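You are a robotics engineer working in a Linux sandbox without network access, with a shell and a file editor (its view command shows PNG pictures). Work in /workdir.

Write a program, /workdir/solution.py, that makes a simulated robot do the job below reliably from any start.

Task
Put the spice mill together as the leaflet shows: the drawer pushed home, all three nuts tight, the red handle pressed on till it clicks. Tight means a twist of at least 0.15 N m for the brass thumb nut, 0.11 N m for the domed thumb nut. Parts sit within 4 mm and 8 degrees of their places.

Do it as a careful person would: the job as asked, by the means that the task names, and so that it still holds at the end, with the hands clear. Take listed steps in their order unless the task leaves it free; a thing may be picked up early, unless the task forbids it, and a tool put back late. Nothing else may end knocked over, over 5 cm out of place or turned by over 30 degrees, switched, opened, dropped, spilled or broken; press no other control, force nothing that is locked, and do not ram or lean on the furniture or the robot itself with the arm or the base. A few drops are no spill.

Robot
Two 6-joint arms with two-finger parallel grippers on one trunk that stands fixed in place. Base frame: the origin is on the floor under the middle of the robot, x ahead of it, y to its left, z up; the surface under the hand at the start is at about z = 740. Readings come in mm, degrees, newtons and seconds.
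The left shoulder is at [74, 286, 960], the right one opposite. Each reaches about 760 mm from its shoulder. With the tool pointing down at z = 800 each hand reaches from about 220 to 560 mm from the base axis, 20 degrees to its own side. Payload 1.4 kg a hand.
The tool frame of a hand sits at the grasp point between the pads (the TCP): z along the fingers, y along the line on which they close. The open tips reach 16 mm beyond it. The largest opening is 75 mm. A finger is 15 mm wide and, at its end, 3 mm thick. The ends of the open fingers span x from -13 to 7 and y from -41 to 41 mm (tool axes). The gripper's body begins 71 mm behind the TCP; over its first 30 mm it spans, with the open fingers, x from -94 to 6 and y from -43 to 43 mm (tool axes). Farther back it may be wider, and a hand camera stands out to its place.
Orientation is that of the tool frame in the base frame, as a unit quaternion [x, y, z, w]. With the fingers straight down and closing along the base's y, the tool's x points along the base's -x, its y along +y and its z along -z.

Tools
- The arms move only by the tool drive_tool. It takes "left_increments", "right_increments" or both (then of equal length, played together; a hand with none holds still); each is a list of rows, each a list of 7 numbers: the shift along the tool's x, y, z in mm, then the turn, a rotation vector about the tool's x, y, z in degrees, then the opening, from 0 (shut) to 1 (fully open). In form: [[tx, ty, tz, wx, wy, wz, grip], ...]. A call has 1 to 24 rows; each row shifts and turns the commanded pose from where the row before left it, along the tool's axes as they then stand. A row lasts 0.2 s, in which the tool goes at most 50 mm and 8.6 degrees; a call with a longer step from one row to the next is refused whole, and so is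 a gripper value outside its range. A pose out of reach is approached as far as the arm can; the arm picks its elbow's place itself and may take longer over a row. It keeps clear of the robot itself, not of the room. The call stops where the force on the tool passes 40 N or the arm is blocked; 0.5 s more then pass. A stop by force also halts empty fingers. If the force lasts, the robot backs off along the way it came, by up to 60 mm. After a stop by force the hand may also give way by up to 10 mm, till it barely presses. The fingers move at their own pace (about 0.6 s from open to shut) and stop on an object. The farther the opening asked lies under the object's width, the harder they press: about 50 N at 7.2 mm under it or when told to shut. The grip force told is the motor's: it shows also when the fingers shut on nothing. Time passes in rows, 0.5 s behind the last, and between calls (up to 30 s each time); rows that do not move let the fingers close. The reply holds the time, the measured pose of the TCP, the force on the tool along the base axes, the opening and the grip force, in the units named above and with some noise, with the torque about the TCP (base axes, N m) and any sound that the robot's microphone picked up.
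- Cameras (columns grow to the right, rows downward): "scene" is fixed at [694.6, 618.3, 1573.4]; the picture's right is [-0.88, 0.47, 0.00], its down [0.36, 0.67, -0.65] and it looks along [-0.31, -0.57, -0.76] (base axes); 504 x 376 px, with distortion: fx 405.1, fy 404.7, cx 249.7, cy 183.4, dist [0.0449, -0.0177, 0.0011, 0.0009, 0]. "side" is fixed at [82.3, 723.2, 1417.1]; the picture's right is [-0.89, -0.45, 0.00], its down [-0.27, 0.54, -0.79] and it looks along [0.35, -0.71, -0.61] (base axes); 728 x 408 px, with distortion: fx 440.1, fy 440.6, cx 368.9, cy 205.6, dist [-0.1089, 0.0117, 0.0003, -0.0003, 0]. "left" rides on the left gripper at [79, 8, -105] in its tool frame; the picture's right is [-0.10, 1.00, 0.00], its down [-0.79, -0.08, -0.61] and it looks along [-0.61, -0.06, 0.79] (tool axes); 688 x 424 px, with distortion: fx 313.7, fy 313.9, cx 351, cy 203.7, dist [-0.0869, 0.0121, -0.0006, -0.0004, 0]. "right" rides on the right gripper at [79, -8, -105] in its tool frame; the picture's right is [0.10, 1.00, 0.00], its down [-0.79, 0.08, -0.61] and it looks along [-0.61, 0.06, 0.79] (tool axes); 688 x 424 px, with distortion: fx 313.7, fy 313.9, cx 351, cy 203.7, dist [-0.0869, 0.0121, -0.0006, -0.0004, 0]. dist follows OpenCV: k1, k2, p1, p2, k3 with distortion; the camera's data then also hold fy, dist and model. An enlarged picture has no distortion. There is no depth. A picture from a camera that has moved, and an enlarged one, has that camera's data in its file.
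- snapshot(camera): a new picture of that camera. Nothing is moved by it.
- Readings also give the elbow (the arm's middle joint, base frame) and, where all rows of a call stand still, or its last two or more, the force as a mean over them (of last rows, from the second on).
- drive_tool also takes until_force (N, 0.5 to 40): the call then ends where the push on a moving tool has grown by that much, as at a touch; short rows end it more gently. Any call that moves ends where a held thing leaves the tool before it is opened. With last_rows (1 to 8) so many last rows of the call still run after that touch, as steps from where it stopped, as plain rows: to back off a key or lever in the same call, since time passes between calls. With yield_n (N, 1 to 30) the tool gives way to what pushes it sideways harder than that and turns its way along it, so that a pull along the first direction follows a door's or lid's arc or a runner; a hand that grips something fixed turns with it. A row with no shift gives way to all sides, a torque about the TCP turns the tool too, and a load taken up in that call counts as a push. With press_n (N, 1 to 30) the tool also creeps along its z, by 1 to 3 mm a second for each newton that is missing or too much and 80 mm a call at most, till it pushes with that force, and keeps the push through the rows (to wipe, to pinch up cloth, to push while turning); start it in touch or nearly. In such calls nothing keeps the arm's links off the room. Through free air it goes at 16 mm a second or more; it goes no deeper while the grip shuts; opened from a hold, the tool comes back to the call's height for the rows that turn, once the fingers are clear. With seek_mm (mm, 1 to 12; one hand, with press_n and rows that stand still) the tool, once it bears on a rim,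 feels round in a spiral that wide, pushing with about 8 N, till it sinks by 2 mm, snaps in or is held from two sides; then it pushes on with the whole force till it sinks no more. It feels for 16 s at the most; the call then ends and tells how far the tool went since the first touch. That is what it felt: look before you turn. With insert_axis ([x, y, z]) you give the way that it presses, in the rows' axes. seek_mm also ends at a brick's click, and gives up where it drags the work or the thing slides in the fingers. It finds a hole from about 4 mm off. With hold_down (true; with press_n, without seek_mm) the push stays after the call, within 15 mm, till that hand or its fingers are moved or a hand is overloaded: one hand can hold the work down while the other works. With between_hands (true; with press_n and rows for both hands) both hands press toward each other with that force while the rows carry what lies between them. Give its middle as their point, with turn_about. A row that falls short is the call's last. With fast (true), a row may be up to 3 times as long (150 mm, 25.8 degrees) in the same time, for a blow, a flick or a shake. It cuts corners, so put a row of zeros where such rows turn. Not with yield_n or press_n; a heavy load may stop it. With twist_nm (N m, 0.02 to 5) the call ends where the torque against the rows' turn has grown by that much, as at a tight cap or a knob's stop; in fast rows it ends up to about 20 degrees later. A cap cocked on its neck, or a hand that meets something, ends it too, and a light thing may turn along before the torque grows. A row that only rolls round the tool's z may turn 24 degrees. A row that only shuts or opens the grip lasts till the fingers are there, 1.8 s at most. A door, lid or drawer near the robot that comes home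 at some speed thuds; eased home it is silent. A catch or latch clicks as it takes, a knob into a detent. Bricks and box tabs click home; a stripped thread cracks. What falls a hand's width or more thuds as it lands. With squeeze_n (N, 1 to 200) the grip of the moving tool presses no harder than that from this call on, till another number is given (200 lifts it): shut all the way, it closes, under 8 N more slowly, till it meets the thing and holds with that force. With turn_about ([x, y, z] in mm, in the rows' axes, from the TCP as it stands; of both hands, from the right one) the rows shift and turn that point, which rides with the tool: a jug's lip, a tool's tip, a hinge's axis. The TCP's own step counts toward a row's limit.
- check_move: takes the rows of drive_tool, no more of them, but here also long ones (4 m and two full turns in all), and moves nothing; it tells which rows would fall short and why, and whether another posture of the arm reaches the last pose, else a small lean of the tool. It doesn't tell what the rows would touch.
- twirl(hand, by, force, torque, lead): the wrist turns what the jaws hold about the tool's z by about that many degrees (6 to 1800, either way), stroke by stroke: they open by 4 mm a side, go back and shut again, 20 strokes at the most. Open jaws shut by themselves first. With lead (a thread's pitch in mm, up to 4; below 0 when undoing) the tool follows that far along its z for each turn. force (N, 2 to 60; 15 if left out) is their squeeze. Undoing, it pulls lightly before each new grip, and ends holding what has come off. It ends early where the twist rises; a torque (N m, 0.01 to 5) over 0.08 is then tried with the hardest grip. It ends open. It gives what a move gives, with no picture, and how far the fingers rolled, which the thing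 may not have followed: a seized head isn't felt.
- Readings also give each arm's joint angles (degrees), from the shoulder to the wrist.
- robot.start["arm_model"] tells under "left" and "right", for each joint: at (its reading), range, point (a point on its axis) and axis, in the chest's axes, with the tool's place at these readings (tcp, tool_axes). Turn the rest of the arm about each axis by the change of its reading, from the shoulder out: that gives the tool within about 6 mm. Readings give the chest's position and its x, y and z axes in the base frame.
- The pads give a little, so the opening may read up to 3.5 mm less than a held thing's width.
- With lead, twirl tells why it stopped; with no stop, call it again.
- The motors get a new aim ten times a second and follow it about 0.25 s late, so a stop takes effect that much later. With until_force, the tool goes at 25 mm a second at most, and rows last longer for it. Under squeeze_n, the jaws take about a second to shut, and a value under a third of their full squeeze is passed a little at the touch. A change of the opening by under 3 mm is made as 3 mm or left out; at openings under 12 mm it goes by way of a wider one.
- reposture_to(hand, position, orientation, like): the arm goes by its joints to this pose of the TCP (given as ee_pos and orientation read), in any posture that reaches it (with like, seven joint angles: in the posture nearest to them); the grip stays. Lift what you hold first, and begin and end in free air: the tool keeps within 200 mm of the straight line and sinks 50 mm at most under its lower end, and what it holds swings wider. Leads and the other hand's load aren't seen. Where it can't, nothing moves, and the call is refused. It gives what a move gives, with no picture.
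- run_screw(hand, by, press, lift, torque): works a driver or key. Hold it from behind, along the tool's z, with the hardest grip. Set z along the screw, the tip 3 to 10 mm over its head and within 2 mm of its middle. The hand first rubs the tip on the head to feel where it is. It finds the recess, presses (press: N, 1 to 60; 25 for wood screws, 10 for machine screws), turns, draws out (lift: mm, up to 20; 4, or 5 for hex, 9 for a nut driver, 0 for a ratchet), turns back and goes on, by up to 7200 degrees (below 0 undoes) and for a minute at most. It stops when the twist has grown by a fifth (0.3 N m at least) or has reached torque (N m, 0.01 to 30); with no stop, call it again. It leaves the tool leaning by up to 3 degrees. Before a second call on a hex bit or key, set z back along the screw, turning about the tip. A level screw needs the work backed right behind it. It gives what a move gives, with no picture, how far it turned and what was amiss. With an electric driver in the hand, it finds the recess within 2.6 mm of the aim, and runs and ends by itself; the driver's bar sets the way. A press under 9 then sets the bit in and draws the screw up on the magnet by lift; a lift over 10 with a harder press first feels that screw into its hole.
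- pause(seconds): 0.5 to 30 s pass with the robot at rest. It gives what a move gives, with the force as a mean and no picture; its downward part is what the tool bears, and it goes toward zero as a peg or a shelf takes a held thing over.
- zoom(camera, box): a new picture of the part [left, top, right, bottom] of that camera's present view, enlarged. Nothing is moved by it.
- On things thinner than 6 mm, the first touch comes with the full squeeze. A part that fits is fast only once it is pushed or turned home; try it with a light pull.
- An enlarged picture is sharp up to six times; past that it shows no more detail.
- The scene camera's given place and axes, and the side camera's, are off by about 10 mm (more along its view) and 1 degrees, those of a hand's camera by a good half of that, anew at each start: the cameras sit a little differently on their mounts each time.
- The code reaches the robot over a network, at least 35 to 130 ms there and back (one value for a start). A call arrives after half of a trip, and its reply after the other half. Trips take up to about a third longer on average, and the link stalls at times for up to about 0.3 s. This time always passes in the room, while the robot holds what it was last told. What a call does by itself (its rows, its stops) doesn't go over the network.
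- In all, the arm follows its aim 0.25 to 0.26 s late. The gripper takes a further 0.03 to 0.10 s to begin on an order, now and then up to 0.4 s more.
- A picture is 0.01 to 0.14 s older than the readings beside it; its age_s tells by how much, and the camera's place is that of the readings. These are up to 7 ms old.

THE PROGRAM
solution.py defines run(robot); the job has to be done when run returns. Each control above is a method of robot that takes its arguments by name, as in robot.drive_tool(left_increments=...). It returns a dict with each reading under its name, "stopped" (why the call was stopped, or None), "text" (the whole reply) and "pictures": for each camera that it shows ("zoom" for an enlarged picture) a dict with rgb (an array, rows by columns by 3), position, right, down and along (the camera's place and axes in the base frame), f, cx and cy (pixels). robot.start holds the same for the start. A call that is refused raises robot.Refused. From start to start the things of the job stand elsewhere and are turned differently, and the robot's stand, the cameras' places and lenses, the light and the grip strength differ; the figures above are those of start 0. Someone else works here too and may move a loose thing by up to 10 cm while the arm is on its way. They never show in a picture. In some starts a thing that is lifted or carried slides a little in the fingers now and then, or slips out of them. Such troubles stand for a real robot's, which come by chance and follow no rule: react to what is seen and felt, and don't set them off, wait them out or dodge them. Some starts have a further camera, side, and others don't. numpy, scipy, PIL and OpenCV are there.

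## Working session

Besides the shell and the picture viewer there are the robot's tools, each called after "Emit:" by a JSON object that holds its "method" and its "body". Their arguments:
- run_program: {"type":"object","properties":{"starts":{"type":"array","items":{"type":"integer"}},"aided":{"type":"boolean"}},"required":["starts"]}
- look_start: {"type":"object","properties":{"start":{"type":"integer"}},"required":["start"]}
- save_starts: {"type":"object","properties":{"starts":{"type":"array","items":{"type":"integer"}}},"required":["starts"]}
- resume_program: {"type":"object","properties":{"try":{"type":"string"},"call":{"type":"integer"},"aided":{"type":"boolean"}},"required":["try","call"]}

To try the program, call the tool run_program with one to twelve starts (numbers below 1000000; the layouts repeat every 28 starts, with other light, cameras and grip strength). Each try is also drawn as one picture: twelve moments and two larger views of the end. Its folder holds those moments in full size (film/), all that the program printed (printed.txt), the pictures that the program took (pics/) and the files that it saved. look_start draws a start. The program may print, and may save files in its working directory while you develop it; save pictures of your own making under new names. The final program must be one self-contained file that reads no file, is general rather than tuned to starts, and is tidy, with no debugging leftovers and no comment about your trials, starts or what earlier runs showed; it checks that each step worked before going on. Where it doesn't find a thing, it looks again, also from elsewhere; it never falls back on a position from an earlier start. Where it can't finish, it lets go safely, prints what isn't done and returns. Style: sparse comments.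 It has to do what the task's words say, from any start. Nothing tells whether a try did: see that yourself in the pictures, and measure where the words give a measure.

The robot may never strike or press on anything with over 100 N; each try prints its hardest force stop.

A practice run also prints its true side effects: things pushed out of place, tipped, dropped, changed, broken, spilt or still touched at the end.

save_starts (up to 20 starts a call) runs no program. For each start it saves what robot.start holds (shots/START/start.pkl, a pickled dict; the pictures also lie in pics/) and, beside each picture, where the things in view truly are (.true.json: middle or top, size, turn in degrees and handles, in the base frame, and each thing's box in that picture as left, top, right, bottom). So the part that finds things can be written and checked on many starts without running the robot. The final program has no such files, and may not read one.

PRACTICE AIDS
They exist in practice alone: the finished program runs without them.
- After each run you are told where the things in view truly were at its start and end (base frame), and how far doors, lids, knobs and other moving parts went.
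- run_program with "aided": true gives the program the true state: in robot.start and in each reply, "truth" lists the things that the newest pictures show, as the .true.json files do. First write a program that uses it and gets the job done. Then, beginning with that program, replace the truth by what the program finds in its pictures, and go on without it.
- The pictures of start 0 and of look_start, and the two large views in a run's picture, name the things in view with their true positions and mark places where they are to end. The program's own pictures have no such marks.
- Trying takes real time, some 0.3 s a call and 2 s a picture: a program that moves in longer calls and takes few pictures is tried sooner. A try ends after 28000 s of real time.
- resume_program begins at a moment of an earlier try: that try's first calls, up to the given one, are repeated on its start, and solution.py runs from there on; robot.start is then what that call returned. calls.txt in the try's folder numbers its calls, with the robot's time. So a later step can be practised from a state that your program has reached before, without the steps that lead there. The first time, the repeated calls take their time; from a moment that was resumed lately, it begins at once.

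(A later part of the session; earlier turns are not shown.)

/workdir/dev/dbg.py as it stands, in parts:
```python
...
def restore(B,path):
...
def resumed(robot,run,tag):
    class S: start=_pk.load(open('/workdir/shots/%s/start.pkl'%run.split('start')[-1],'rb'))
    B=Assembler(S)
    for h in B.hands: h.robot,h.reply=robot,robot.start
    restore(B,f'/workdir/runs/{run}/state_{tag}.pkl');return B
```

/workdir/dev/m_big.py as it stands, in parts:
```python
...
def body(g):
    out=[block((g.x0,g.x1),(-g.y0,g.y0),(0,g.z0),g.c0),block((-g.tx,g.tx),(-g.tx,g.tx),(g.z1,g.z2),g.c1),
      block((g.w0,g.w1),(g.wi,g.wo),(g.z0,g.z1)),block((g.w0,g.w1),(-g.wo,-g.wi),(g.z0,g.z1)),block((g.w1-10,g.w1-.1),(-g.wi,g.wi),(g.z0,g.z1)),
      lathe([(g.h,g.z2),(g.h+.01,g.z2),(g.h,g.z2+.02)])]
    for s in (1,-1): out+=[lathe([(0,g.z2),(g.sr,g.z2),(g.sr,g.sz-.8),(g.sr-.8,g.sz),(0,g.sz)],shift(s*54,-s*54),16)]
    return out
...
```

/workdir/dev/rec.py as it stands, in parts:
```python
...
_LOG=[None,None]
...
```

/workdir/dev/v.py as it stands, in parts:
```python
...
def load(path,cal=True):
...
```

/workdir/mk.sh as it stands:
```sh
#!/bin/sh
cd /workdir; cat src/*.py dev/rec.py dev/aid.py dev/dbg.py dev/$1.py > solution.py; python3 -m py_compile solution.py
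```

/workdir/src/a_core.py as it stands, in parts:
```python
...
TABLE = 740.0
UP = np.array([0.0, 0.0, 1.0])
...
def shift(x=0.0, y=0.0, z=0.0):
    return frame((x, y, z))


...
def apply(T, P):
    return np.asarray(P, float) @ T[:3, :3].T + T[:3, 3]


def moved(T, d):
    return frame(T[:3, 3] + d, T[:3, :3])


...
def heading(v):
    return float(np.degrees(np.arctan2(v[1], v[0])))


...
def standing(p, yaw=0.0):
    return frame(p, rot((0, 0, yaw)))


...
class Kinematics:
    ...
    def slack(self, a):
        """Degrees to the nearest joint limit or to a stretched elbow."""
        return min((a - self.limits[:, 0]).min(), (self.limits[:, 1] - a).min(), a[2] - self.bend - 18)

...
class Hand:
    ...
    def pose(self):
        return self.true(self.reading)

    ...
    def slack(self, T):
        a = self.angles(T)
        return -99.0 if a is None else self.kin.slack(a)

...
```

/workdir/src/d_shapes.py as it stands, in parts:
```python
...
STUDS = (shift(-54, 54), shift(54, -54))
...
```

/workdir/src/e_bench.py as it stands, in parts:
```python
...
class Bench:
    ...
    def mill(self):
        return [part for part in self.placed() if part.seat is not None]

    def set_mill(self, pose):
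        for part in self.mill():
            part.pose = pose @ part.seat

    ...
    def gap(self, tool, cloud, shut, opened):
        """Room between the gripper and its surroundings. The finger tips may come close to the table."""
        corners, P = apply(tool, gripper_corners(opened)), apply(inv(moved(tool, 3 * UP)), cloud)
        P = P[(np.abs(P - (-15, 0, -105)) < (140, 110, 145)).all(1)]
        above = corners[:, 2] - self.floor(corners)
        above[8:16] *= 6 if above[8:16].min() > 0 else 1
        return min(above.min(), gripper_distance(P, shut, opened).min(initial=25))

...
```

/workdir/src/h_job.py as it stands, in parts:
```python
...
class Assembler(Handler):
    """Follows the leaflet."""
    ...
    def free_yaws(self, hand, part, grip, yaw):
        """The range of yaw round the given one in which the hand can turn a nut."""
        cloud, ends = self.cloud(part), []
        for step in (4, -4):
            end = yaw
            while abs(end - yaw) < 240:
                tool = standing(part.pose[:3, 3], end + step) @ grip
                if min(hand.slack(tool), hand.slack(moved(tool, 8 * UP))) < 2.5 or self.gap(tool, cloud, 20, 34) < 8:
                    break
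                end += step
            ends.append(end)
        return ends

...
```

```bash
cd /workdir; for f in rec aid dbg r1 r2 dry e5 replay; do echo "#### $f"; cat dev/$f.py; done; cat dm.py; ls runs; ls runs/015_start1
```

```text
#### rec
# development only: records the robot's replies for offline replay
import pickle as _pk, time as _time, builtins as _bi
class Recorder:
    def __init__(s, robot):
        s._r=robot; s.Refused=robot.Refused; s.start=robot.start; s.calls=0; s.truth=robot.start.get('truth'); s.now=0
        s._f=open('calls.pkl','wb'); s._put('start',{},robot.start)
    def _put(s,name,k,r):
        r=dict(r)
        r['pictures']={c:{a:b for a,b in p.items() if a!='rgb'} for c,p in r.get('pictures',{}).items()}
        _pk.dump((name,k,r),s._f); s._f.flush()
    def __getattr__(s,name):
        def f(**k):
            try: r=getattr(s._r,name)(**k)
            except s.Refused as e:
                s._put(name,k,{'refused':str(e)}); raise
            s.calls+=1; s._put(name,k,r); s.truth=r.get('truth',s.truth); s.now=r.get('time',s.now)
            odd=[l for l in r.get('text','').split('\n') if l and not l.startswith(('time:','left_','right_','chest','left joints','right joints'))]
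            if odd and name not in('zoom','snapshot'): note('>>',name,' | '.join(odd)[:400])
            return r
        return f
_LOG=[None,None]
def note(*a):
    if _LOG[0] is None: _LOG[0]=open('out.txt','w')
    r=_LOG[1]
    _bi.print('[%d %.0fs]'%(r.calls,r.now) if r is not None else '',*[np.round(x,2) if isinstance(x,(np.ndarray,float,np.floating)) else x for x in a],file=_LOG[0],flush=True)
np.set_printoptions(suppress=True,linewidth=170,precision=2)
def truth(robot,name):
    return [t for t in robot.start['truth'] if name in t['name']]
#### aid
# development only: fills the bench from the truth
NAMES={'wooden mill body':('body',90,(-1,0)),'mill drawer':('drawer',90,(-36.5,0)),'ring burr':('ring burr',0,(0,0)),'burr spindle':('spindle',0,(0,0)),'iron hopper':('hopper',0,(0,0)),
 'white spacer':('spacer',0,(0,0)),'brass setting wheel':('wheel',0,(0,0)),'iron crank':('crank',0,(-42.5,0)),'domed thumb nut':('domed nut',0,(0,0)),'red crank handle':('handle',0,(0,0)),
 'washer':('washer',0,(0,0)),'brass thumb nut':('brass nut',0,(0,0))}
def from_truth(B,things,G=np.eye(4)):
    seen=set();bd={}
    for t in things:
        if 'board' in t['name']: bd[t['name'][0]]=G@standing([*t['centre'][:2],750],wrap(t['yaw'],90));continue
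        if t['name'] not in NAMES: continue
        n,dy,o=NAMES[t['name']]
        if n in('washer','brass nut'): n=('second ' if n in seen else 'first ')+n;seen.add(n.split(' ',1)[1])
        p=B.parts[n];c=np.array(t['centre'],float)
        if t['tilt']>45: p.pose=G@lying(p,c-UP*p.radius,t['yaw'])
        else: p.pose=G@standing(np.r_[c[:2],t['foot_top_z'][0] if t['tilt']<4 else c[2]-p.height/2],t['yaw']+dy)@shift(*o)
        p.tilt=t['tilt']
    B.set_boards(bd['g'],bd['c'])
def shot_truth(s):
    import json,glob
    T={}
    for f in glob.glob(f'/workdir/shots/{s}/pics/*.true.json'):
        for t in json.load(open(f))['things']: T[t['name'],round(t['centre'][0]),round(t['centre'][1])]=t
    return list(T.values())
#### dbg
import os as _os
_N=[0]
def DEBUG(view,items,text):
    im=view.rgb.copy()
    for n,(shape,T) in enumerate(items):
        try: e=Edges(view,shape,T,[s.at(t) for m,(s,t) in enumerate(items) if m!=n],spacing=7,most=1000)
        except Exception: continue
        for u in e.uv: cv2.circle(im,tuple(int(v) for v in np.round(u*16)),14,[(0,255,0),(255,0,255),(0,255,255)][n%3],-1,cv2.LINE_AA,4)
    c=_LOG[1].calls if _LOG[1] else 0
    cv2.putText(im,'%d %s'%(c,text),(3,18),0,.7,(255,255,0),2,cv2.LINE_AA)
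    _N[0]+=1;cv2.imwrite('d%04d_%03d.jpg'%(c,_N[0]),im[...,::-1])
def dump(B,tag):
    S={'hands':[(h.offsets,h.sag,h.tip,h.root,h.camera,h.aim,h.grip,h.part and h.part.name,h.load,getattr(h,'held',0)) for h in B.hands],'more':[{k:getattr(h,k) for k in('goal','lead','trim','bears','lever')} for h in B.hands],
       'parts':{n:{k:v for k,v in vars(p).items() if k in('pose','seat','tilt')} for n,p in B.parts.items()},'boards':B.boards,'reserved':B.reserved,'calls':_LOG[1].calls,'extra':getattr(B,'extra',None)}
    _pk.dump(S,open('state_%s.pkl'%tag,'wb'));note('=== state',tag)
def restore(B,path):
    S=_pk.load(open(path,'rb'))
    for h,v in zip(B.hands,S['hands']):
        h.offsets,h.sag,h.tip,h.root,h.camera,h.aim,h.grip,n,h.load,h.held=v;h.part=B.parts[n] if n else None
    for h,v in zip(B.hands,S.get('more',[{}]*2)):
        if v: vars(h).update(v)
        else: h.restart()
    for n,v in S['parts'].items(): vars(B.parts[n]).update(v)
    B.set_boards(*S['boards']);B.reserved=S['reserved'];B.extra=S['extra'];_LOG[1].calls=S['calls']
def which(robot):
    import json
    p=np.array(robot.start['pictures']['scene']['position'])
    for s in (0,1,3,4,6,7,8,10):
        if norm(_pk.load(open(f'/workdir/shots/{s}/start.pkl','rb'))['pictures']['scene']['position']-p)<.5: return s
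def aided(robot,B):
    s=which(robot);c=_pk.load(open(f'/workdir/runs/008_start{s}/cal.pkl','rb'))[0]
    for h in B.hands: h.offsets,h.sag,h.tip,h.root,h.camera=c[h.name]
    from_truth(B,shot_truth(s),_pk.load(open('/workdir/dev/gauge.pkl','rb'))[str(s)])
def resumed(robot,run,tag):
    class S: start=_pk.load(open('/workdir/shots/%s/start.pkl'%run.split('start')[-1],'rb'))
    B=Assembler(S)
    for h in B.hands: h.robot,h.reply=robot,robot.start
    restore(B,f'/workdir/runs/{run}/state_{tag}.pkl');return B
#### r1
def run(robot):
    robot=_LOG[1]=Recorder(robot)
    B=Assembler(robot);aided(robot,B)
    try:
        place=B.extra=B.choose_place();note('place',place[:3,3],B.body.pose[:3,3])
        B.clear_way(place);dump(B,'cleared')
        B.slide_drawer();dump(B,'drawer')
        B.draw_mill(place);dump(B,'drawn')
        B.stack('ring burr',[shift(z=58.8)],16);dump(B,'ring')
        B.stack('spindle',[shift(z=52)],35,stages=(12,0));dump(B,'spindle')
    except Exception:
        import traceback;note(traceback.format_exc())
#### r2
def run(robot):
    robot=_LOG[1]=Recorder(robot)
    B=resumed(robot,'013_start1','nuton');hand=B.hands[1];part=hand.part
    for p in B.mill():
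        if p.name not in('body','spindle'): p.seat=shift(z=1.2)@p.seat
    part.seat=STUDS[0]@shift(z=82.5);hand.part=None;B.set_mill(standing((*B.body.pose[:2,3],TABLE),heading(B.body.pose[:3,0])))
    try:
        yaw,at=B.screw(hand,part,.15);dump(B,'stopped')
        for k in range(1,7):
            hand.drive([at(yaw-k)]*4);note('more',k,heading(-hand.pose[:3,0])-yaw,hand.reply['right_ft_torque'],hand.force)
        B.let_go(hand,34,20);B.verify(hand,part);dump(B,'tight')
    except Exception:
        import traceback;note(traceback.format_exc())
#### dry
# dry run on an ideal robot without pictures: checks planning only
from v import *
import v as _v
src=source()+open('rec.py').read()+open('aid.py').read()+open('dbg.py').read()
exec(src)
def note(*a):
    if VERB or a[0] in('route','tight way','place'): print(' ',*[np.round(x,1) if isinstance(x,(np.ndarray,float,np.floating)) else x for x in a])
VERB=False
def DEBUG(*a): pass
def dump(*a): pass
class Ideal:
    class Refused(Exception): pass
    def __init__(s,st):
        s.start=st;s.r=dict(st,stopped=None,text='');s.T={n:frame(st[n+'_ee_pos'],quaternion_matrix(st[n+'_orientation'])) for n in('left','right')};s.t=0;s.pics=0
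    def drive_tool(s,**k):
        from scipy.spatial.transform import Rotation
        s.r=dict(s.r)
        for n in s.T:
            rows=k.get(n+'_increments')
            if not rows: continue
            s.t+=.2*len(rows)+.6
            for r in rows:
                assert norm(r[:3])<=50 and (norm(r[3:6])<=8.6 or norm(r[:5])<1e-6 and abs(r[5])<=24)
                s.T[n]=s.T[n]@twist(r[:6])
            s.r[n+'_ee_pos']=s.T[n][:3,3];s.r[n+'_orientation']=Rotation.from_matrix(s.T[n][:3,:3]).as_quat()
            s.r[n+'_grip_width']=rows[-1][6]*75 if rows[-1][6] else s.want
        return s.r
_pick=Handler.pick
def pick(self,part,option,*a):
    R.want=option.grip.width-1;return _pick(self,part,option,*a)
Handler.pick=pick
def look(self,*a): R.pics+=1
Hand.look=look
for n in('inspect','sight_mill','sight_load','verify'): setattr(Assembler,n,lambda *a,**k:1)
Handler.line_up=lambda self,hand,seat,like,offset,first=False:self.aim_at(hand,seat,like,offset)
exec(open(sys.argv[1]+'.py').read().replace('robot=_LOG[1]=Recorder(robot)','pass').replace('aided(robot,B)','from_truth(B,shot_truth(S))').replace('note(traceback','print(traceback'))
for S in map(int,sys.argv[2:]):
    R=Ideal(pickle.load(open(f'/workdir/shots/{S}/start.pkl','rb')));t=time.time();print('start',S);run(R);print('  robot time %.0f, pictures %d, cpu %.0f'%(R.t,R.pics,time.time()-t))
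#### e5
SURVEY=((250,-560,930,-25,0),(410,-540,925,-75,0),(430,-420,925,45,0),(250,-340,925,10,-8),(380,-300,945,0,15),
        (430,-230,925,-65,0),(330,-260,905,105,0),(420,-110,925,75,0),(250,-130,930,25,0),(330,-30,935,-20,0))
def run(robot):
    robot=_LOG[1]=Recorder(robot)
    H={n:Hand(robot,n) for n in ('left','right')}
    park=lambda h:h.swing([h.angles(pointing((250,-h.kin.sign*430,1000),-h.kin.sign*20))])
    for n in ('right','left'):
        h=H[n];s=h.kin.sign;park(H['left' if n=='right' else 'right'])
        for k,(x,y,z,yaw,lean) in enumerate(SURVEY):
            y=y if s>0 else -y-(100 if y<-500 else 50 if y<-400 else 0)
            a=h.angles(pointing((x,y,z),s*yaw,lean))
            st=h.swing([a]);h.look();note('survey',n,k,st,h.kin.slack(a))
            if k==3:
                for w in (75,30,0,75):
                    h.fingers(w)
                    if w==75 and h.width<74: h.fingers(w)
                    h.look(apply(h.pose,[[0,-48,-25],[0,48,-25],[0,-40,16],[0,40,16]]));note('fingers',n,h.width)
                    if w==0: h.fingers(75);break
    T={t['name']:t for t in robot.truth}
    last='left'
    for name,rad in (('iron hopper',90),('washer',14),('ring burr',32),('burr spindle',65),('brass thumb nut',18),('wooden mill body',95),('red crank handle',20),('brass setting wheel',22),('iron crank',56),('mill drawer',80),('domed thumb nut',18),('white spacer',14)):
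        ts=truth(robot,name)
        if not ts: continue
        c=np.array(ts[0]['centre'])
        n='left' if c[1]>0 else 'right'
        h=H[n]
        if n!=last: park(H[last]);last=n
        az=heading(c-h.kin.base);done=0
        for dy,lean in ((0,0),(70,10),(-60,25),(20,35),(-20,20),(0,30),(35,20)):
            R=pointing(c,az+dy,lean)
            cam=R@h.camera
            ray=cam[:3,:3]@unit([0,-.3,1])
            for dist in (max(170,rad*3),200,230,260,290,320):
                P=moved(R,c-ray*max(dist,rad*2.8)-cam[:3,3])
                if min(P[2,3],(P@h.camera)[2,3]-10)>(900 if c[0]>430 or rad>60 else 830) and h.slack(P)>3: break
            else: continue
            def high(T):
                a=h.angles(T)
                while h.pose_at(a)[2,3]<935: a=a+[0,-2,0,1,0,0]
                return a
            st=h.swing([high(h.pose),high(P),h.angles(P)])
            h.look(c[None],rad+14);note('close',name,n,st)
            done+=1
            if done==3: break
#### replay
# replays a run's own solution.py on its record and collects its fit problems
from off import *
import numpy as np
def problems(run):
    path='/workdir/runs/'+run;cache='/tmp/prob_%s.pkl'%run
    g={'__name__':'x'};exec(open(path+'/solution.py').read(),g);P=[];F=Fake(path)
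    g['Recorder']=lambda r:r;g['DEBUG']=g['dump']=lambda *a:None
    last=[None]
    def note(*a):
        if P and P[-1].get('tag') is None: P[-1]['tag']=a[:2]
    g['note']=note
    old=g['refit']
    def refit(pieces,views,pivot,spread,others=(),search=True,**k):
        r=old(pieces,views,pivot,spread,others,search,**k);P.append(dict(args=(pieces,views,pivot,spread,others,search),res=r,call=F.calls));return r
    g['refit']=refit
    try: g['run'](F)
    except SystemExit as e: print(e)
    return P
import sys,glob,os,numpy as np,cv2
# dm.py run lo hi [cols]: debug pictures and plain ones between two calls
r,lo,hi=sys.argv[1],int(sys.argv[2]),int(sys.argv[3]);cols=int(sys.argv[4]) if len(sys.argv)>4 else 3
D={}
sys.path.insert(0,'dev');from off import load_calls
import pickle
base=int(open(f'runs/{r}/out.txt').readline()[1:].split()[0])
for k,(n,a,x) in enumerate(load_calls('runs/'+r)):
    if k and x.get('pictures'): D[k+base]=[p['file'] for p in x['pictures'].values()]
for f in sorted(glob.glob(f'runs/{r}/d*.jpg')):
    k=int(os.path.basename(f)[1:5]);D[k]=[x for x in D.get(k,[]) if x.endswith('jpg')]+[f]
fs=[f for k in sorted(D) if lo<=k<=hi for f in D[k]]
w=1500//cols;h=w*424//688
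ims=[cv2.resize(cv2.imread(f),(w,h),interpolation=cv2.INTER_AREA) for f in fs]
while len(ims)%cols: ims.append(ims[0]*0)
cv2.imwrite('/tmp/a.png',np.vstack([np.hstack(ims[k:k+cols]) for k in range(0,len(ims),cols)]))
002_start0
003_start0
004_start0
005_start0
005_start12
005_start4
006_start12
007_start0
008_start0
008_start1
008_start10
008_start3
008_start4
008_start6
008_start7
008_start8
009_start3
010_start1
010_start3
010_start8
011_start1
012_start1
013_start1
014_start1
015_start1
calls.pkl
calls.txt
d0264_001.jpg
d0274_002.jpg
d0292_003.jpg
film
film.png
out.txt
pics
printed.txt
solution.py
state_stopped.pkl
state_tight.pkl
```

```bash
cd /workdir; cat runs/015_start1/out.txt | cut -c1-300; ls pics start0/pics; cat dev/v.py dev/off.py; ls runs/015_start1/film
```

```text
[262 0s] yaws 42.01 42.01
[264 528s] mill 0.52 [ 2.51 -0.23  0.68] [0.04 0.06 0.45]
[264 528s] verify first brass nut 0.83 [-0.98  0.04  6.38] [-0.06 -0.83  0.06]
[264 528s] [([431.0, -159.0, 790.0], -92.0), ([564.0, -357.0, 771.0], -90.0), ([378.0, -103.0, 839.0], -16.0)]
[266 531s] stroke 0 0.02 None [-0.92 -1.66 22.33] [0.03, -0.2, -0.01] [-2.1 -1.1  0. ] 21.9
[269 535s] stroke 1 0.05 None [-0.23  0.26 24.22] [-0.01, 0.04, -0.01] [0.1 0.3 2.5] 21.9
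[272 539s] stroke 2 -0.07 None [-1.21 -0.4  21.57] [-0.05, -0.06, 0.0] [0.8 0.6 2.2] 21.9
[274 541s] mill 0.54 [-0.81 -0.61  0.35] [ 0.11  0.11 -0.13]
[274 541s] verify first brass nut 0.81 [-0.69  0.18  5.98] [ 0.32 -0.71  0.41]
[274 541s] [([431.0, -158.0, 790.0], -91.0), ([564.0, -357.0, 771.0], -90.0), ([377.0, -103.0, 839.0], -16.0)]
[276 543s] stroke 3 0.06 None [ 0.05 -0.2  23.09] [-0.08, 0.07, -0.01] [2.4 1.  1.8] 21.9
[279 547s] stroke 4 0.04 None [-0.48  1.73 25.31] [-0.02, 0.1, -0.08] [-0.6  0.7  1.7] 21.9
[282 552s] >> drive_tool stopped in row 1 (right hand): the torque grew by the amount asked; the commanded pose is now the measured one
[282 552s] stroke 5 0.03 stopped in row 1 (right hand): the torque grew by the amount asked; the commanded pose is now the measured one [-0.42  0.22 25.06] [-0.03, -0.1, 0.02] [-1.   0.3  0.7] 21.9
[282 552s] === state stopped
[283 553s] more 1 -1.02 [0.04, -0.07, 0.0] [-0.4  0.8  2.5]
[284 554s] more 2 -2.0 [-0.04, -0.09, 0.01] [-0.6  0.4  2.2]
[285 556s] more 3 -2.87 [-0.05, -0.09, 0.02] [-0.8 -0.6  2.7]
[286 557s] more 4 -4.11 [-0.08, -0.08, 0.02] [-0.1  1.   3.6]
[287 559s] more 5 -5.2 [-0.09, 0.0, 0.02] [0.  1.  2.3]
[288 560s] more 6 -5.95 [-0.07, 0.07, 0.04] [0.3 1.4 2.4]
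[292 564s] mill 0.56 [ 0.04 -0.4   0.17] [-0.06  0.05 -0.09]
[292 564s] verify first brass nut 0.84 [-0.35  0.24  5.37] [-0.27 -0.8   0.1 ]
[292 564s] === state tight
pics:

start0/pics:
000_left.json
000_left.png
000_right.json
000_right.png
000_scene.json
000_scene.png
000_side.json
000_side.png
from off import *
exec(source())
np.set_printoptions(suppress=True,linewidth=190,precision=2)
def note(*a): print(*a)
RUNS=['/workdir/runs/008_start%d'%k for k in (0,1,3,4,6,7,8,10)]
def load(path,cal=True):
    F=Fake(path);H={n:Hand(F,n) for n in ('left','right')};out=[]
    if cal:
        c=pickle.load(open(path+'/cal.pkl','rb'))
        for n,h in H.items():
            h.offsets,h.sag,h.tip,h.root,h.camera=c[0][n]
    tag={int(t[0][1:]):t[2:] for t in (l.split() for l in open(path+'/out.txt'))}
    for k,(name,a,r) in enumerate(F.C):
        if name=='drive_tool':
            for h in H.values(): h.reply=r
        if name in('snapshot','zoom'):
            h=H[a['camera']];v=View(list(with_rgb(r)['pictures'].values())[0]);v.hand=h;v.width=h.width;v.reading=v.given@inv(h.nominal);h.locate(v)
            v.tag=' '.join(tag[k]);v.truth=r['truth'];v.run=path.split('start')[-1];out.append(v)
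    if cal:
        for v,p in zip([v for v in out if v.tag.startswith('survey')],c[1]): v.hand.locate(v,p)
    return H,out
def draw(view,items,scale=1,text=None,spacing=5,crop=False):
    im=cv2.resize(view.rgb,None,fx=scale,fy=scale,interpolation=cv2.INTER_CUBIC);all=[]
    for n,(shape,T) in enumerate(items):
        e=Edges(view,shape,T,[s.at(t) for m,(s,t) in enumerate(items) if m!=n],spacing=spacing,most=3000)
        for u in (e.uv+.5)*scale-.5: cv2.circle(im,tuple(np.round(u*16).astype(int)),10,[(0,255,0),(255,0,255),(0,255,255)][n%3],-1,cv2.LINE_AA,4);all.append(u)
    if crop and all:
        a=np.maximum(np.min(all,0)-20,0).astype(int);b=(np.max(all,0)+20).astype(int);im=im[a[1]:b[1],a[0]:b[0]].copy()
    if text: cv2.putText(im,text,(3,14),0,.5,(255,255,0),1,cv2.LINE_AA)
    return im
def sheet(ims,cols,out='/tmp/a.png',size=None):
    if size: ims=[cv2.resize(i,None,fx=min(size[0]/i.shape[1],size[1]/i.shape[0]),fy=min(size[0]/i.shape[1],size[1]/i.shape[0]),interpolation=cv2.INTER_AREA) for i in ims]
    h=max(i.shape[0] for i in ims);w=max(i.shape[1] for i in ims);M=np.zeros((h*((len(ims)-1)//cols+1),w*cols,3),'uint8')
    for k,i in enumerate(ims): M[k//cols*h:,k%cols*w:][:i.shape[0],:i.shape[1]]=i
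    Image.fromarray(M).save(out)
def onplane(view,uv,axis,value,F=np.eye(4)):
    C=inv(F)@view.pose;r=view.rays(uv)@C[:3,:3].T
    return C[:3,3]+r*((value-C[axis,3])/r[:,axis])[:,None]
import pickle,glob,sys,os,time
from PIL import Image
def source(*names):
    return '\n'.join(open(f).read() for f in sorted(glob.glob('/workdir/src/*.py')) if not names or os.path.basename(f)[0] in names)
def load_calls(path):
    f=open(path+'/calls.pkl','rb');C=[]
    while True:
        try: C.append(pickle.load(f))
        except EOFError: break
    files=sorted((x for x in glob.glob(path+'/pics/*.png')),key=lambda x:int(os.path.basename(x).split('_')[0]))
    first=[x for x in files if os.path.basename(x).startswith('000_')];files=[x for x in files if x not in first]
    n=sum(len(r['pictures']) for _,_,r in C[1:]);files=files[len(files)-n:] if len(files)>n else files
    it=iter(files)
    for k,(name,args,r) in enumerate(C):
        for c,p in r['pictures'].items():
            p['file']=(path+f'/pics/000_{c}.png') if k==0 else next(it,None)
    return C
def with_rgb(r):
    import numpy as np
    r=dict(r);r['pictures']={c:dict(p,rgb=np.array(Image.open(p['file']).convert('RGB')) if os.path.exists(p['file']) else np.zeros((424,688,3),'uint8')) for c,p in r['pictures'].items()};return r
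class Fake:
    class Refused(Exception): pass
        s.C=load_calls(path);s.start=with_rgb(s.C[0][2]);s.calls=0;s.now=0
    def __getattr__(s,name):
        def f(**k):
            s.calls+=1
            if s.calls>=len(s.C): raise SystemExit('end of record')
            n,a,r=s.C[s.calls]
            if n!=name: raise SystemExit(f'replay diverged at {s.calls}: {name} vs {n}')
            if 'refused' in r: raise s.Refused(r['refused'])
            s.now=r.get('time',s.now)
            return with_rgb(r)
        return f
00_526s.png
01_526s.png
02_526s.png
03_554s.png
04_554s.png
05_554s.png
06_554s.png
07_554s.png
08_554s.png
09_564s.png
10_564s.png
11_564s.png
```

View /workdir/runs/015_start1/film.png

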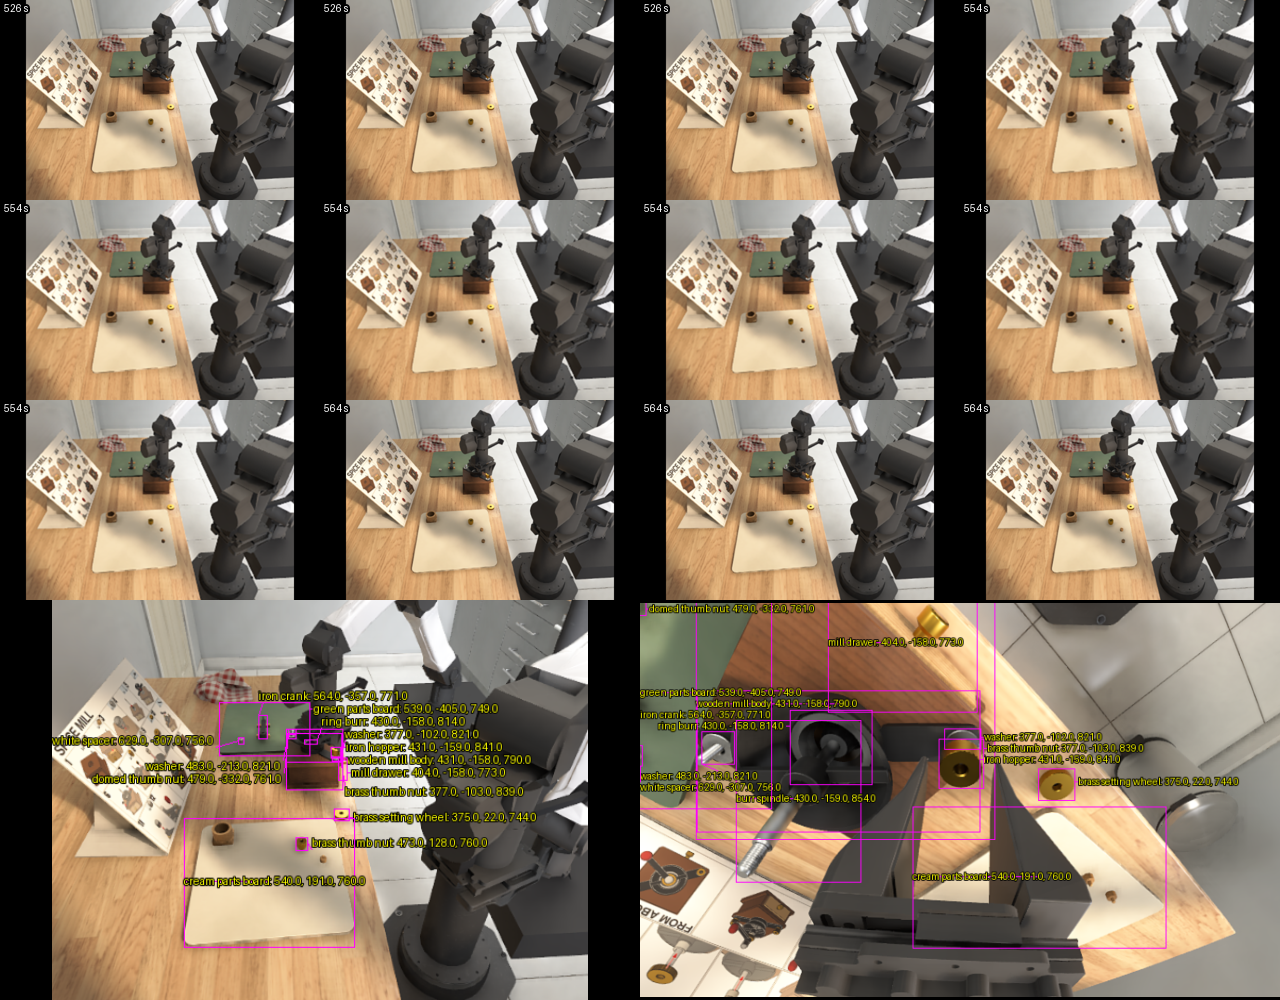

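```bash
cd /workdir/dev; export OMP_NUM_THREADS=1; cat > y1.py <<'E'
from v import *
exec(open('rec.py').read()+open('aid.py').read()+open('dbg.py').read())
class R: start=None;calls=0
_LOG[1]=R
B=resumed(R,'013_start1','nuton') if False else None
class S: start=pickle.load(open('/workdir/shots/1/start.pkl','rb'))
B=Assembler(S);restore(B,'/workdir/runs/013_start1/state_nuton.pkl')
part=B.hands[1].part;B.hands[1].part=None
for p in B.mill():
    if p.name not in('body','spindle'): p.seat=shift(z=1.2)@p.seat
part.seat=STUDS[0]@shift(z=82.5);B.set_mill(standing((*B.body.pose[:2,3],TABLE),heading(B.body.pose[:3,0])))
print(B.body.pose[:3,3],heading(B.body.pose[:3,0]))
grip=next(g for g in part.grips if g.lean==0)
print(grip.pose)
for k in (0,1):
    part.seat=STUDS[k]@shift(z=82.5);B.set_mill(B.body.pose)
    print('stud',k,part.pose[:3,3])
    for yaw in range(-180,180,10):
        tool=standing(part.pose[:3,3],yaw)@grip.pose
        gs={p.name[:4]:round(B.gap(tool,apply(p.pose,p.cloud),20,34),1) for p in B.mill() if p is not part}
        print(yaw,[round(min(h.slack(tool),h.slack(moved(tool,8*UP)))) for h in B.hands],gs)
E
python3 y1.py
```

```text
[ 416.45 -166.36  740.  ] -3.839346075823559
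[[-1.  0.  0. -0.]
 [ 0.  1.  0.  0.]
 [-0.  0. -1. 24.]
 [ 0.  0.  0.  1.]]
stud 0 [ 366.18 -108.86  822.5 ]
-180 [-5, -29] {'body': np.float64(7.2), 'draw': np.float64(25.0), 'ring': np.float64(23.7), 'spin': np.float64(25.0), 'hopp': np.float64(11.3), 'firs': np.float64(11.0), 'seco': np.float64(25.0)}
-170 [5, -41] {'body': np.float64(7.2), 'draw': np.float64(25.0), 'ring': np.float64(23.0), 'spin': np.float64(25.0), 'hopp': np.float64(9.5), 'firs': np.float64(11.0), 'seco': np.float64(25.0)}
-160 [10, -52] {'body': np.float64(7.2), 'draw': np.float64(25.0), 'ring': np.float64(25.0), 'spin': np.float64(22.3), 'hopp': np.float64(8.9), 'firs': np.float64(11.0), 'seco': np.float64(25.0)}
-150 [5, -63] {'body': np.float64(7.2), 'draw': np.float64(25.0), 'ring': np.float64(25.0), 'spin': np.float64(25.0), 'hopp': np.float64(9.2), 'firs': np.float64(11.0), 'seco': np.float64(25.0)}
-140 [-6, -49] {'body': np.float64(7.2), 'draw': np.float64(25.0), 'ring': np.float64(25.0), 'spin': np.float64(25.0), 'hopp': np.float64(10.8), 'firs': np.float64(11.0), 'seco': np.float64(25.0)}
-130 [-99, -38] {'body': np.float64(7.2), 'draw': np.float64(25.0), 'ring': np.float64(25.0), 'spin': np.float64(25.0), 'hopp': np.float64(10.0), 'firs': np.float64(11.0), 'seco': np.float64(25.0)}
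-120 [-99, -27] {'body': np.float64(7.1), 'draw': np.float64(25.0), 'ring': np.float64(25.0), 'spin': np.float64(23.3), 'hopp': np.float64(6.8), 'firs': np.float64(11.0), 'seco': np.float64(25.0)}
-110 [-99, -16] {'body': np.float64(7.1), 'draw': np.float64(25.0), 'ring': np.float64(21.4), 'spin': np.float64(17.9), 'hopp': np.float64(3.9), 'firs': np.float64(11.0), 'seco': np.float64(25.0)}
-100 [-99, -5] {'body': np.float64(7.1), 'draw': np.float64(25.0), 'ring': np.float64(20.3), 'spin': np.float64(10.5), 'hopp': np.float64(2.2), 'firs': np.float64(11.0), 'seco': np.float64(25.0)}
-90 [-99, 6] {'body': np.float64(7.1), 'draw': np.float64(25.0), 'ring': np.float64(21.7), 'spin': np.float64(2.4), 'hopp': np.float64(2.5), 'firs': np.float64(11.0), 'seco': np.float64(25.0)}
-80 [-99, 16] {'body': np.float64(7.2), 'draw': np.float64(25.0), 'ring': np.float64(25.0), 'spin': np.float64(-6.3), 'hopp': np.float64(3.5), 'firs': np.float64(11.0), 'seco': np.float64(25.0)}
-70 [-99, 26] {'body': np.float64(7.2), 'draw': np.float64(25.0), 'ring': np.float64(25.0), 'spin': np.float64(-11.1), 'hopp': np.float64(6.5), 'firs': np.float64(11.0), 'seco': np.float64(25.0)}
-60 [-99, 36] {'body': np.float64(7.2), 'draw': np.float64(25.0), 'ring': np.float64(25.0), 'spin': np.float64(-6.7), 'hopp': np.float64(8.3), 'firs': np.float64(11.0), 'seco': np.float64(25.0)}
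-50 [-99, 39] {'body': np.float64(7.1), 'draw': np.float64(25.0), 'ring': np.float64(25.0), 'spin': np.float64(-6.7), 'hopp': np.float64(9.2), 'firs': np.float64(11.0), 'seco': np.float64(25.0)}
-40 [-99, 38] {'body': np.float64(7.1), 'draw': np.float64(25.0), 'ring': np.float64(25.0), 'spin': np.float64(-6.7), 'hopp': np.float64(8.6), 'firs': np.float64(11.0), 'seco': np.float64(25.0)}
-30 [-99, 37] {'body': np.float64(7.2), 'draw': np.float64(25.0), 'ring': np.float64(25.0), 'spin': np.float64(-10.3), 'hopp': np.float64(6.8), 'firs': np.float64(11.0), 'seco': np.float64(25.0)}
-20 [-99, 37] {'body': np.float64(7.1), 'draw': np.float64(25.0), 'ring': np.float64(25.0), 'spin': np.float64(-6.7), 'hopp': np.float64(4.6), 'firs': np.float64(11.0), 'seco': np.float64(25.0)}
-10 [-99, 36] {'body': np.float64(7.2), 'draw': np.float64(25.0), 'ring': np.float64(22.3), 'spin': np.float64(0.1), 'hopp': np.float64(2.0), 'firs': np.float64(11.0), 'seco': np.float64(25.0)}
0 [-99, 35] {'body': np.float64(7.2), 'draw': np.float64(25.0), 'ring': np.float64(19.9), 'spin': np.float64(8.7), 'hopp': np.float64(2.2), 'firs': np.float64(11.0), 'seco': np.float64(25.0)}
10 [-99, 35] {'body': np.float64(7.2), 'draw': np.float64(25.0), 'ring': np.float64(20.7), 'spin': np.float64(16.4), 'hopp': np.float64(2.9), 'firs': np.float64(11.0), 'seco': np.float64(25.0)}
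20 [-99, 35] {'body': np.float64(7.2), 'draw': np.float64(25.0), 'ring': np.float64(25.0), 'spin': np.float64(22.3), 'hopp': np.float64(6.5), 'firs': np.float64(11.0), 'seco': np.float64(25.0)}
30 [-11, 35] {'body': np.float64(7.2), 'draw': np.float64(25.0), 'ring': np.float64(25.0), 'spin': np.float64(25.0), 'hopp': np.float64(9.2), 'firs': np.float64(11.0), 'seco': np.float64(25.0)}
40 [2, 35] {'body': np.float64(7.2), 'draw': np.float64(25.0), 'ring': np.float64(25.0), 'spin': np.float64(25.0), 'hopp': np.float64(10.8), 'firs': np.float64(11.0), 'seco': np.float64(25.0)}
50 [10, 35] {'body': np.float64(7.2), 'draw': np.float64(25.0), 'ring': np.float64(25.0), 'spin': np.float64(25.0), 'hopp': np.float64(10.0), 'firs': np.float64(11.0), 'seco': np.float64(25.0)}
60 [10, 35] {'body': np.float64(7.1), 'draw': np.float64(25.0), 'ring': np.float64(25.0), 'spin': np.float64(23.3), 'hopp': np.float64(8.5), 'firs': np.float64(11.0), 'seco': np.float64(25.0)}
70 [-1, 36] {'body': np.float64(7.1), 'draw': np.float64(25.0), 'ring': np.float64(22.6), 'spin': np.float64(25.0), 'hopp': np.float64(9.1), 'firs': np.float64(11.0), 'seco': np.float64(25.0)}
80 [-11, 36] {'body': np.float64(7.1), 'draw': np.float64(25.0), 'ring': np.float64(22.7), 'spin': np.float64(25.0), 'hopp': np.float64(10.3), 'firs': np.float64(11.0), 'seco': np.float64(25.0)}
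90 [-22, 37] {'body': np.float64(7.1), 'draw': np.float64(25.0), 'ring': np.float64(25.0), 'spin': np.float64(25.0), 'hopp': np.float64(13.1), 'firs': np.float64(11.0), 'seco': np.float64(25.0)}
100 [-32, 38] {'body': np.float64(7.2), 'draw': np.float64(25.0), 'ring': np.float64(25.0), 'spin': np.float64(25.0), 'hopp': np.float64(14.0), 'firs': np.float64(11.0), 'seco': np.float64(25.0)}
110 [-43, 38] {'body': np.float64(7.2), 'draw': np.float64(25.0), 'ring': np.float64(25.0), 'spin': np.float64(25.0), 'hopp': np.float64(14.0), 'firs': np.float64(11.0), 'seco': np.float64(25.0)}
120 [-54, 33] {'body': np.float64(7.2), 'draw': np.float64(25.0), 'ring': np.float64(25.0), 'spin': np.float64(25.0), 'hopp': np.float64(14.0), 'firs': np.float64(11.0), 'seco': np.float64(25.0)}
130 [-59, 24] {'body': np.float64(7.1), 'draw': np.float64(25.0), 'ring': np.float64(25.0), 'spin': np.float64(25.0), 'hopp': np.float64(14.0), 'firs': np.float64(11.0), 'seco': np.float64(25.0)}
140 [-48, 13] {'body': np.float64(7.1), 'draw': np.float64(25.0), 'ring': np.float64(25.0), 'spin': np.float64(25.0), 'hopp': np.float64(14.0), 'firs': np.float64(11.0), 'seco': np.float64(25.0)}
150 [-37, 3] {'body': np.float64(7.2), 'draw': np.float64(25.0), 'ring': np.float64(25.0), 'spin': np.float64(25.0), 'hopp': np.float64(14.0), 'firs': np.float64(11.0), 'seco': np.float64(25.0)}
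160 [-26, -8] {'body': np.float64(7.1), 'draw': np.float64(25.0), 'ring': np.float64(25.0), 'spin': np.float64(25.0), 'hopp': np.float64(14.0), 'firs': np.float64(11.0), 'seco': np.float64(25.0)}
170 [-16, -18] {'body': np.float64(7.2), 'draw': np.float64(25.0), 'ring': np.float64(25.0), 'spin': np.float64(25.0), 'hopp': np.float64(13.8), 'firs': np.float64(11.0), 'seco': np.float64(25.0)}
stud 1 [ 466.71 -223.85  822.5 ]
-180 [-99, -54] {'body': np.float64(7.2), 'draw': np.float64(25.0), 'ring': np.float64(20.1), 'spin': np.float64(8.5), 'hopp': np.float64(2.0), 'firs': np.float64(25.0), 'seco': np.float64(11.0)}
-170 [-99, -65] {'body': np.float64(7.2), 'draw': np.float64(25.0), 'ring': np.float64(20.9), 'spin': np.float64(16.5), 'hopp': np.float64(5.3), 'firs': np.float64(25.0), 'seco': np.float64(11.0)}
-160 [-99, -48] {'body': np.float64(7.2), 'draw': np.float64(25.0), 'ring': np.float64(25.0), 'spin': np.float64(22.5), 'hopp': np.float64(5.9), 'firs': np.float64(25.0), 'seco': np.float64(11.0)}
-150 [-99, -37] {'body': np.float64(7.2), 'draw': np.float64(25.0), 'ring': np.float64(25.0), 'spin': np.float64(25.0), 'hopp': np.float64(9.6), 'firs': np.float64(25.0), 'seco': np.float64(11.0)}
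-140 [-99, -26] {'body': np.float64(7.2), 'draw': np.float64(25.0), 'ring': np.float64(25.0), 'spin': np.float64(25.0), 'hopp': np.float64(10.5), 'firs': np.float64(25.0), 'seco': np.float64(11.0)}
-130 [-99, -15] {'body': np.float64(7.2), 'draw': np.float64(25.0), 'ring': np.float64(25.0), 'spin': np.float64(25.0), 'hopp': np.float64(10.2), 'firs': np.float64(25.0), 'seco': np.float64(11.0)}
-120 [-99, -4] {'body': np.float64(7.1), 'draw': np.float64(25.0), 'ring': np.float64(25.0), 'spin': np.float64(23.4), 'hopp': np.float64(8.8), 'firs': np.float64(25.0), 'seco': np.float64(11.0)}
-110 [-99, 6] {'body': np.float64(7.1), 'draw': np.float64(25.0), 'ring': np.float64(22.6), 'spin': np.float64(25.0), 'hopp': np.float64(8.9), 'firs': np.float64(25.0), 'seco': np.float64(11.0)}
-100 [-99, 17] {'body': np.float64(7.1), 'draw': np.float64(25.0), 'ring': np.float64(23.0), 'spin': np.float64(25.0), 'hopp': np.float64(12.3), 'firs': np.float64(25.0), 'seco': np.float64(11.0)}
-90 [-99, 27] {'body': np.float64(7.1), 'draw': np.float64(25.0), 'ring': np.float64(25.0), 'spin': np.float64(25.0), 'hopp': np.float64(13.0), 'firs': np.float64(25.0), 'seco': np.float64(11.0)}
-80 [-99, 33] {'body': np.float64(7.2), 'draw': np.float64(25.0), 'ring': np.float64(25.0), 'spin': np.float64(25.0), 'hopp': np.float64(14.0), 'firs': np.float64(25.0), 'seco': np.float64(11.0)}
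-70 [-99, 32] {'body': np.float64(7.1), 'draw': np.float64(25.0), 'ring': np.float64(25.0), 'spin': np.float64(25.0), 'hopp': np.float64(14.0), 'firs': np.float64(25.0), 'seco': np.float64(11.0)}
-60 [-99, 31] {'body': np.float64(7.2), 'draw': np.float64(25.0), 'ring': np.float64(25.0), 'spin': np.float64(25.0), 'hopp': np.float64(14.0), 'firs': np.float64(25.0), 'seco': np.float64(11.0)}
-50 [-99, 30] {'body': np.float64(7.2), 'draw': np.float64(25.0), 'ring': np.float64(25.0), 'spin': np.float64(25.0), 'hopp': np.float64(14.0), 'firs': np.float64(25.0), 'seco': np.float64(11.0)}
-40 [-99, 29] {'body': np.float64(7.2), 'draw': np.float64(25.0), 'ring': np.float64(25.0), 'spin': np.float64(25.0), 'hopp': np.float64(14.0), 'firs': np.float64(25.0), 'seco': np.float64(11.0)}
-30 [-99, 28] {'body': np.float64(7.2), 'draw': np.float64(25.0), 'ring': np.float64(25.0), 'spin': np.float64(25.0), 'hopp': np.float64(14.0), 'firs': np.float64(25.0), 'seco': np.float64(11.0)}
-20 [-99, 27] {'body': np.float64(7.1), 'draw': np.float64(25.0), 'ring': np.float64(25.0), 'spin': np.float64(25.0), 'hopp': np.float64(14.0), 'firs': np.float64(25.0), 'seco': np.float64(11.0)}
-10 [-99, 27] {'body': np.float64(7.1), 'draw': np.float64(25.0), 'ring': np.float64(25.0), 'spin': np.float64(25.0), 'hopp': np.float64(14.0), 'firs': np.float64(25.0), 'seco': np.float64(11.0)}
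0 [-99, 26] {'body': np.float64(7.2), 'draw': np.float64(25.0), 'ring': np.float64(23.3), 'spin': np.float64(25.0), 'hopp': np.float64(11.5), 'firs': np.float64(25.0), 'seco': np.float64(11.0)}
10 [-99, 26] {'body': np.float64(7.2), 'draw': np.float64(25.0), 'ring': np.float64(22.3), 'spin': np.float64(25.0), 'hopp': np.float64(9.9), 'firs': np.float64(25.0), 'seco': np.float64(11.0)}
20 [-99, 26] {'body': np.float64(7.2), 'draw': np.float64(25.0), 'ring': np.float64(25.0), 'spin': np.float64(22.5), 'hopp': np.float64(8.0), 'firs': np.float64(25.0), 'seco': np.float64(11.0)}
30 [-99, 27] {'body': np.float64(7.2), 'draw': np.float64(25.0), 'ring': np.float64(25.0), 'spin': np.float64(25.0), 'hopp': np.float64(9.7), 'firs': np.float64(25.0), 'seco': np.float64(11.0)}
40 [-99, 27] {'body': np.float64(7.2), 'draw': np.float64(25.0), 'ring': np.float64(25.0), 'spin': np.float64(25.0), 'hopp': np.float64(10.5), 'firs': np.float64(25.0), 'seco': np.float64(11.0)}
50 [-99, 28] {'body': np.float64(7.2), 'draw': np.float64(25.0), 'ring': np.float64(25.0), 'spin': np.float64(25.0), 'hopp': np.float64(10.2), 'firs': np.float64(25.0), 'seco': np.float64(11.0)}
60 [-99, 29] {'body': np.float64(7.1), 'draw': np.float64(25.0), 'ring': np.float64(25.0), 'spin': np.float64(23.4), 'hopp': np.float64(6.7), 'firs': np.float64(25.0), 'seco': np.float64(11.0)}
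70 [-99, 30] {'body': np.float64(7.1), 'draw': np.float64(25.0), 'ring': np.float64(21.3), 'spin': np.float64(18.0), 'hopp': np.float64(4.8), 'firs': np.float64(25.0), 'seco': np.float64(11.0)}
80 [-99, 31] {'body': np.float64(7.1), 'draw': np.float64(25.0), 'ring': np.float64(20.1), 'spin': np.float64(10.6), 'hopp': np.float64(2.8), 'firs': np.float64(25.0), 'seco': np.float64(11.0)}
90 [-99, 32] {'body': np.float64(7.1), 'draw': np.float64(25.0), 'ring': np.float64(21.5), 'spin': np.float64(2.4), 'hopp': np.float64(2.8), 'firs': np.float64(25.0), 'seco': np.float64(11.0)}
100 [-99, 31] {'body': np.float64(7.2), 'draw': np.float64(25.0), 'ring': np.float64(25.0), 'spin': np.float64(-6.7), 'hopp': np.float64(4.7), 'firs': np.float64(25.0), 'seco': np.float64(11.0)}
110 [-99, 21] {'body': np.float64(7.1), 'draw': np.float64(25.0), 'ring': np.float64(25.0), 'spin': np.float64(-11.1), 'hopp': np.float64(6.1), 'firs': np.float64(25.0), 'seco': np.float64(11.0)}
120 [-99, 11] {'body': np.float64(7.2), 'draw': np.float64(25.0), 'ring': np.float64(25.0), 'spin': np.float64(-7.3), 'hopp': np.float64(8.9), 'firs': np.float64(25.0), 'seco': np.float64(11.0)}
130 [-99, 1] {'body': np.float64(7.2), 'draw': np.float64(25.0), 'ring': np.float64(25.0), 'spin': np.float64(-6.7), 'hopp': np.float64(9.2), 'firs': np.float64(25.0), 'seco': np.float64(11.0)}
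140 [-99, -10] {'body': np.float64(7.2), 'draw': np.float64(25.0), 'ring': np.float64(25.0), 'spin': np.float64(-6.7), 'hopp': np.float64(8.7), 'firs': np.float64(25.0), 'seco': np.float64(11.0)}
150 [-99, -21] {'body': np.float64(7.2), 'draw': np.float64(25.0), 'ring': np.float64(25.0), 'spin': np.float64(-10.8), 'hopp': np.float64(6.7), 'firs': np.float64(25.0), 'seco': np.float64(11.0)}
160 [-99, -31] {'body': np.float64(7.1), 'draw': np.float64(25.0), 'ring': np.float64(25.0), 'spin': np.float64(-6.7), 'hopp': np.float64(4.7), 'firs': np.float64(25.0), 'seco': np.float64(11.0)}
170 [-99, -43] {'body': np.float64(7.1), 'draw': np.float64(25.0), 'ring': np.float64(22.3), 'spin': np.float64(0.3), 'hopp': np.float64(2.4), 'firs': np.float64(25.0), 'seco': np.float64(11.0)}
```

```bash
cd /workdir; python3 - <<'E'
s=open('src/h_job.py').read()
s=s.replace("self.gap(tool, cloud, 20, 34) < 8","self.gap(tool, cloud, 20, 34) < 6")
open('src/h_job.py','w').write(s)
E
./mk.sh r2; echo ok
```

```text
ok
```

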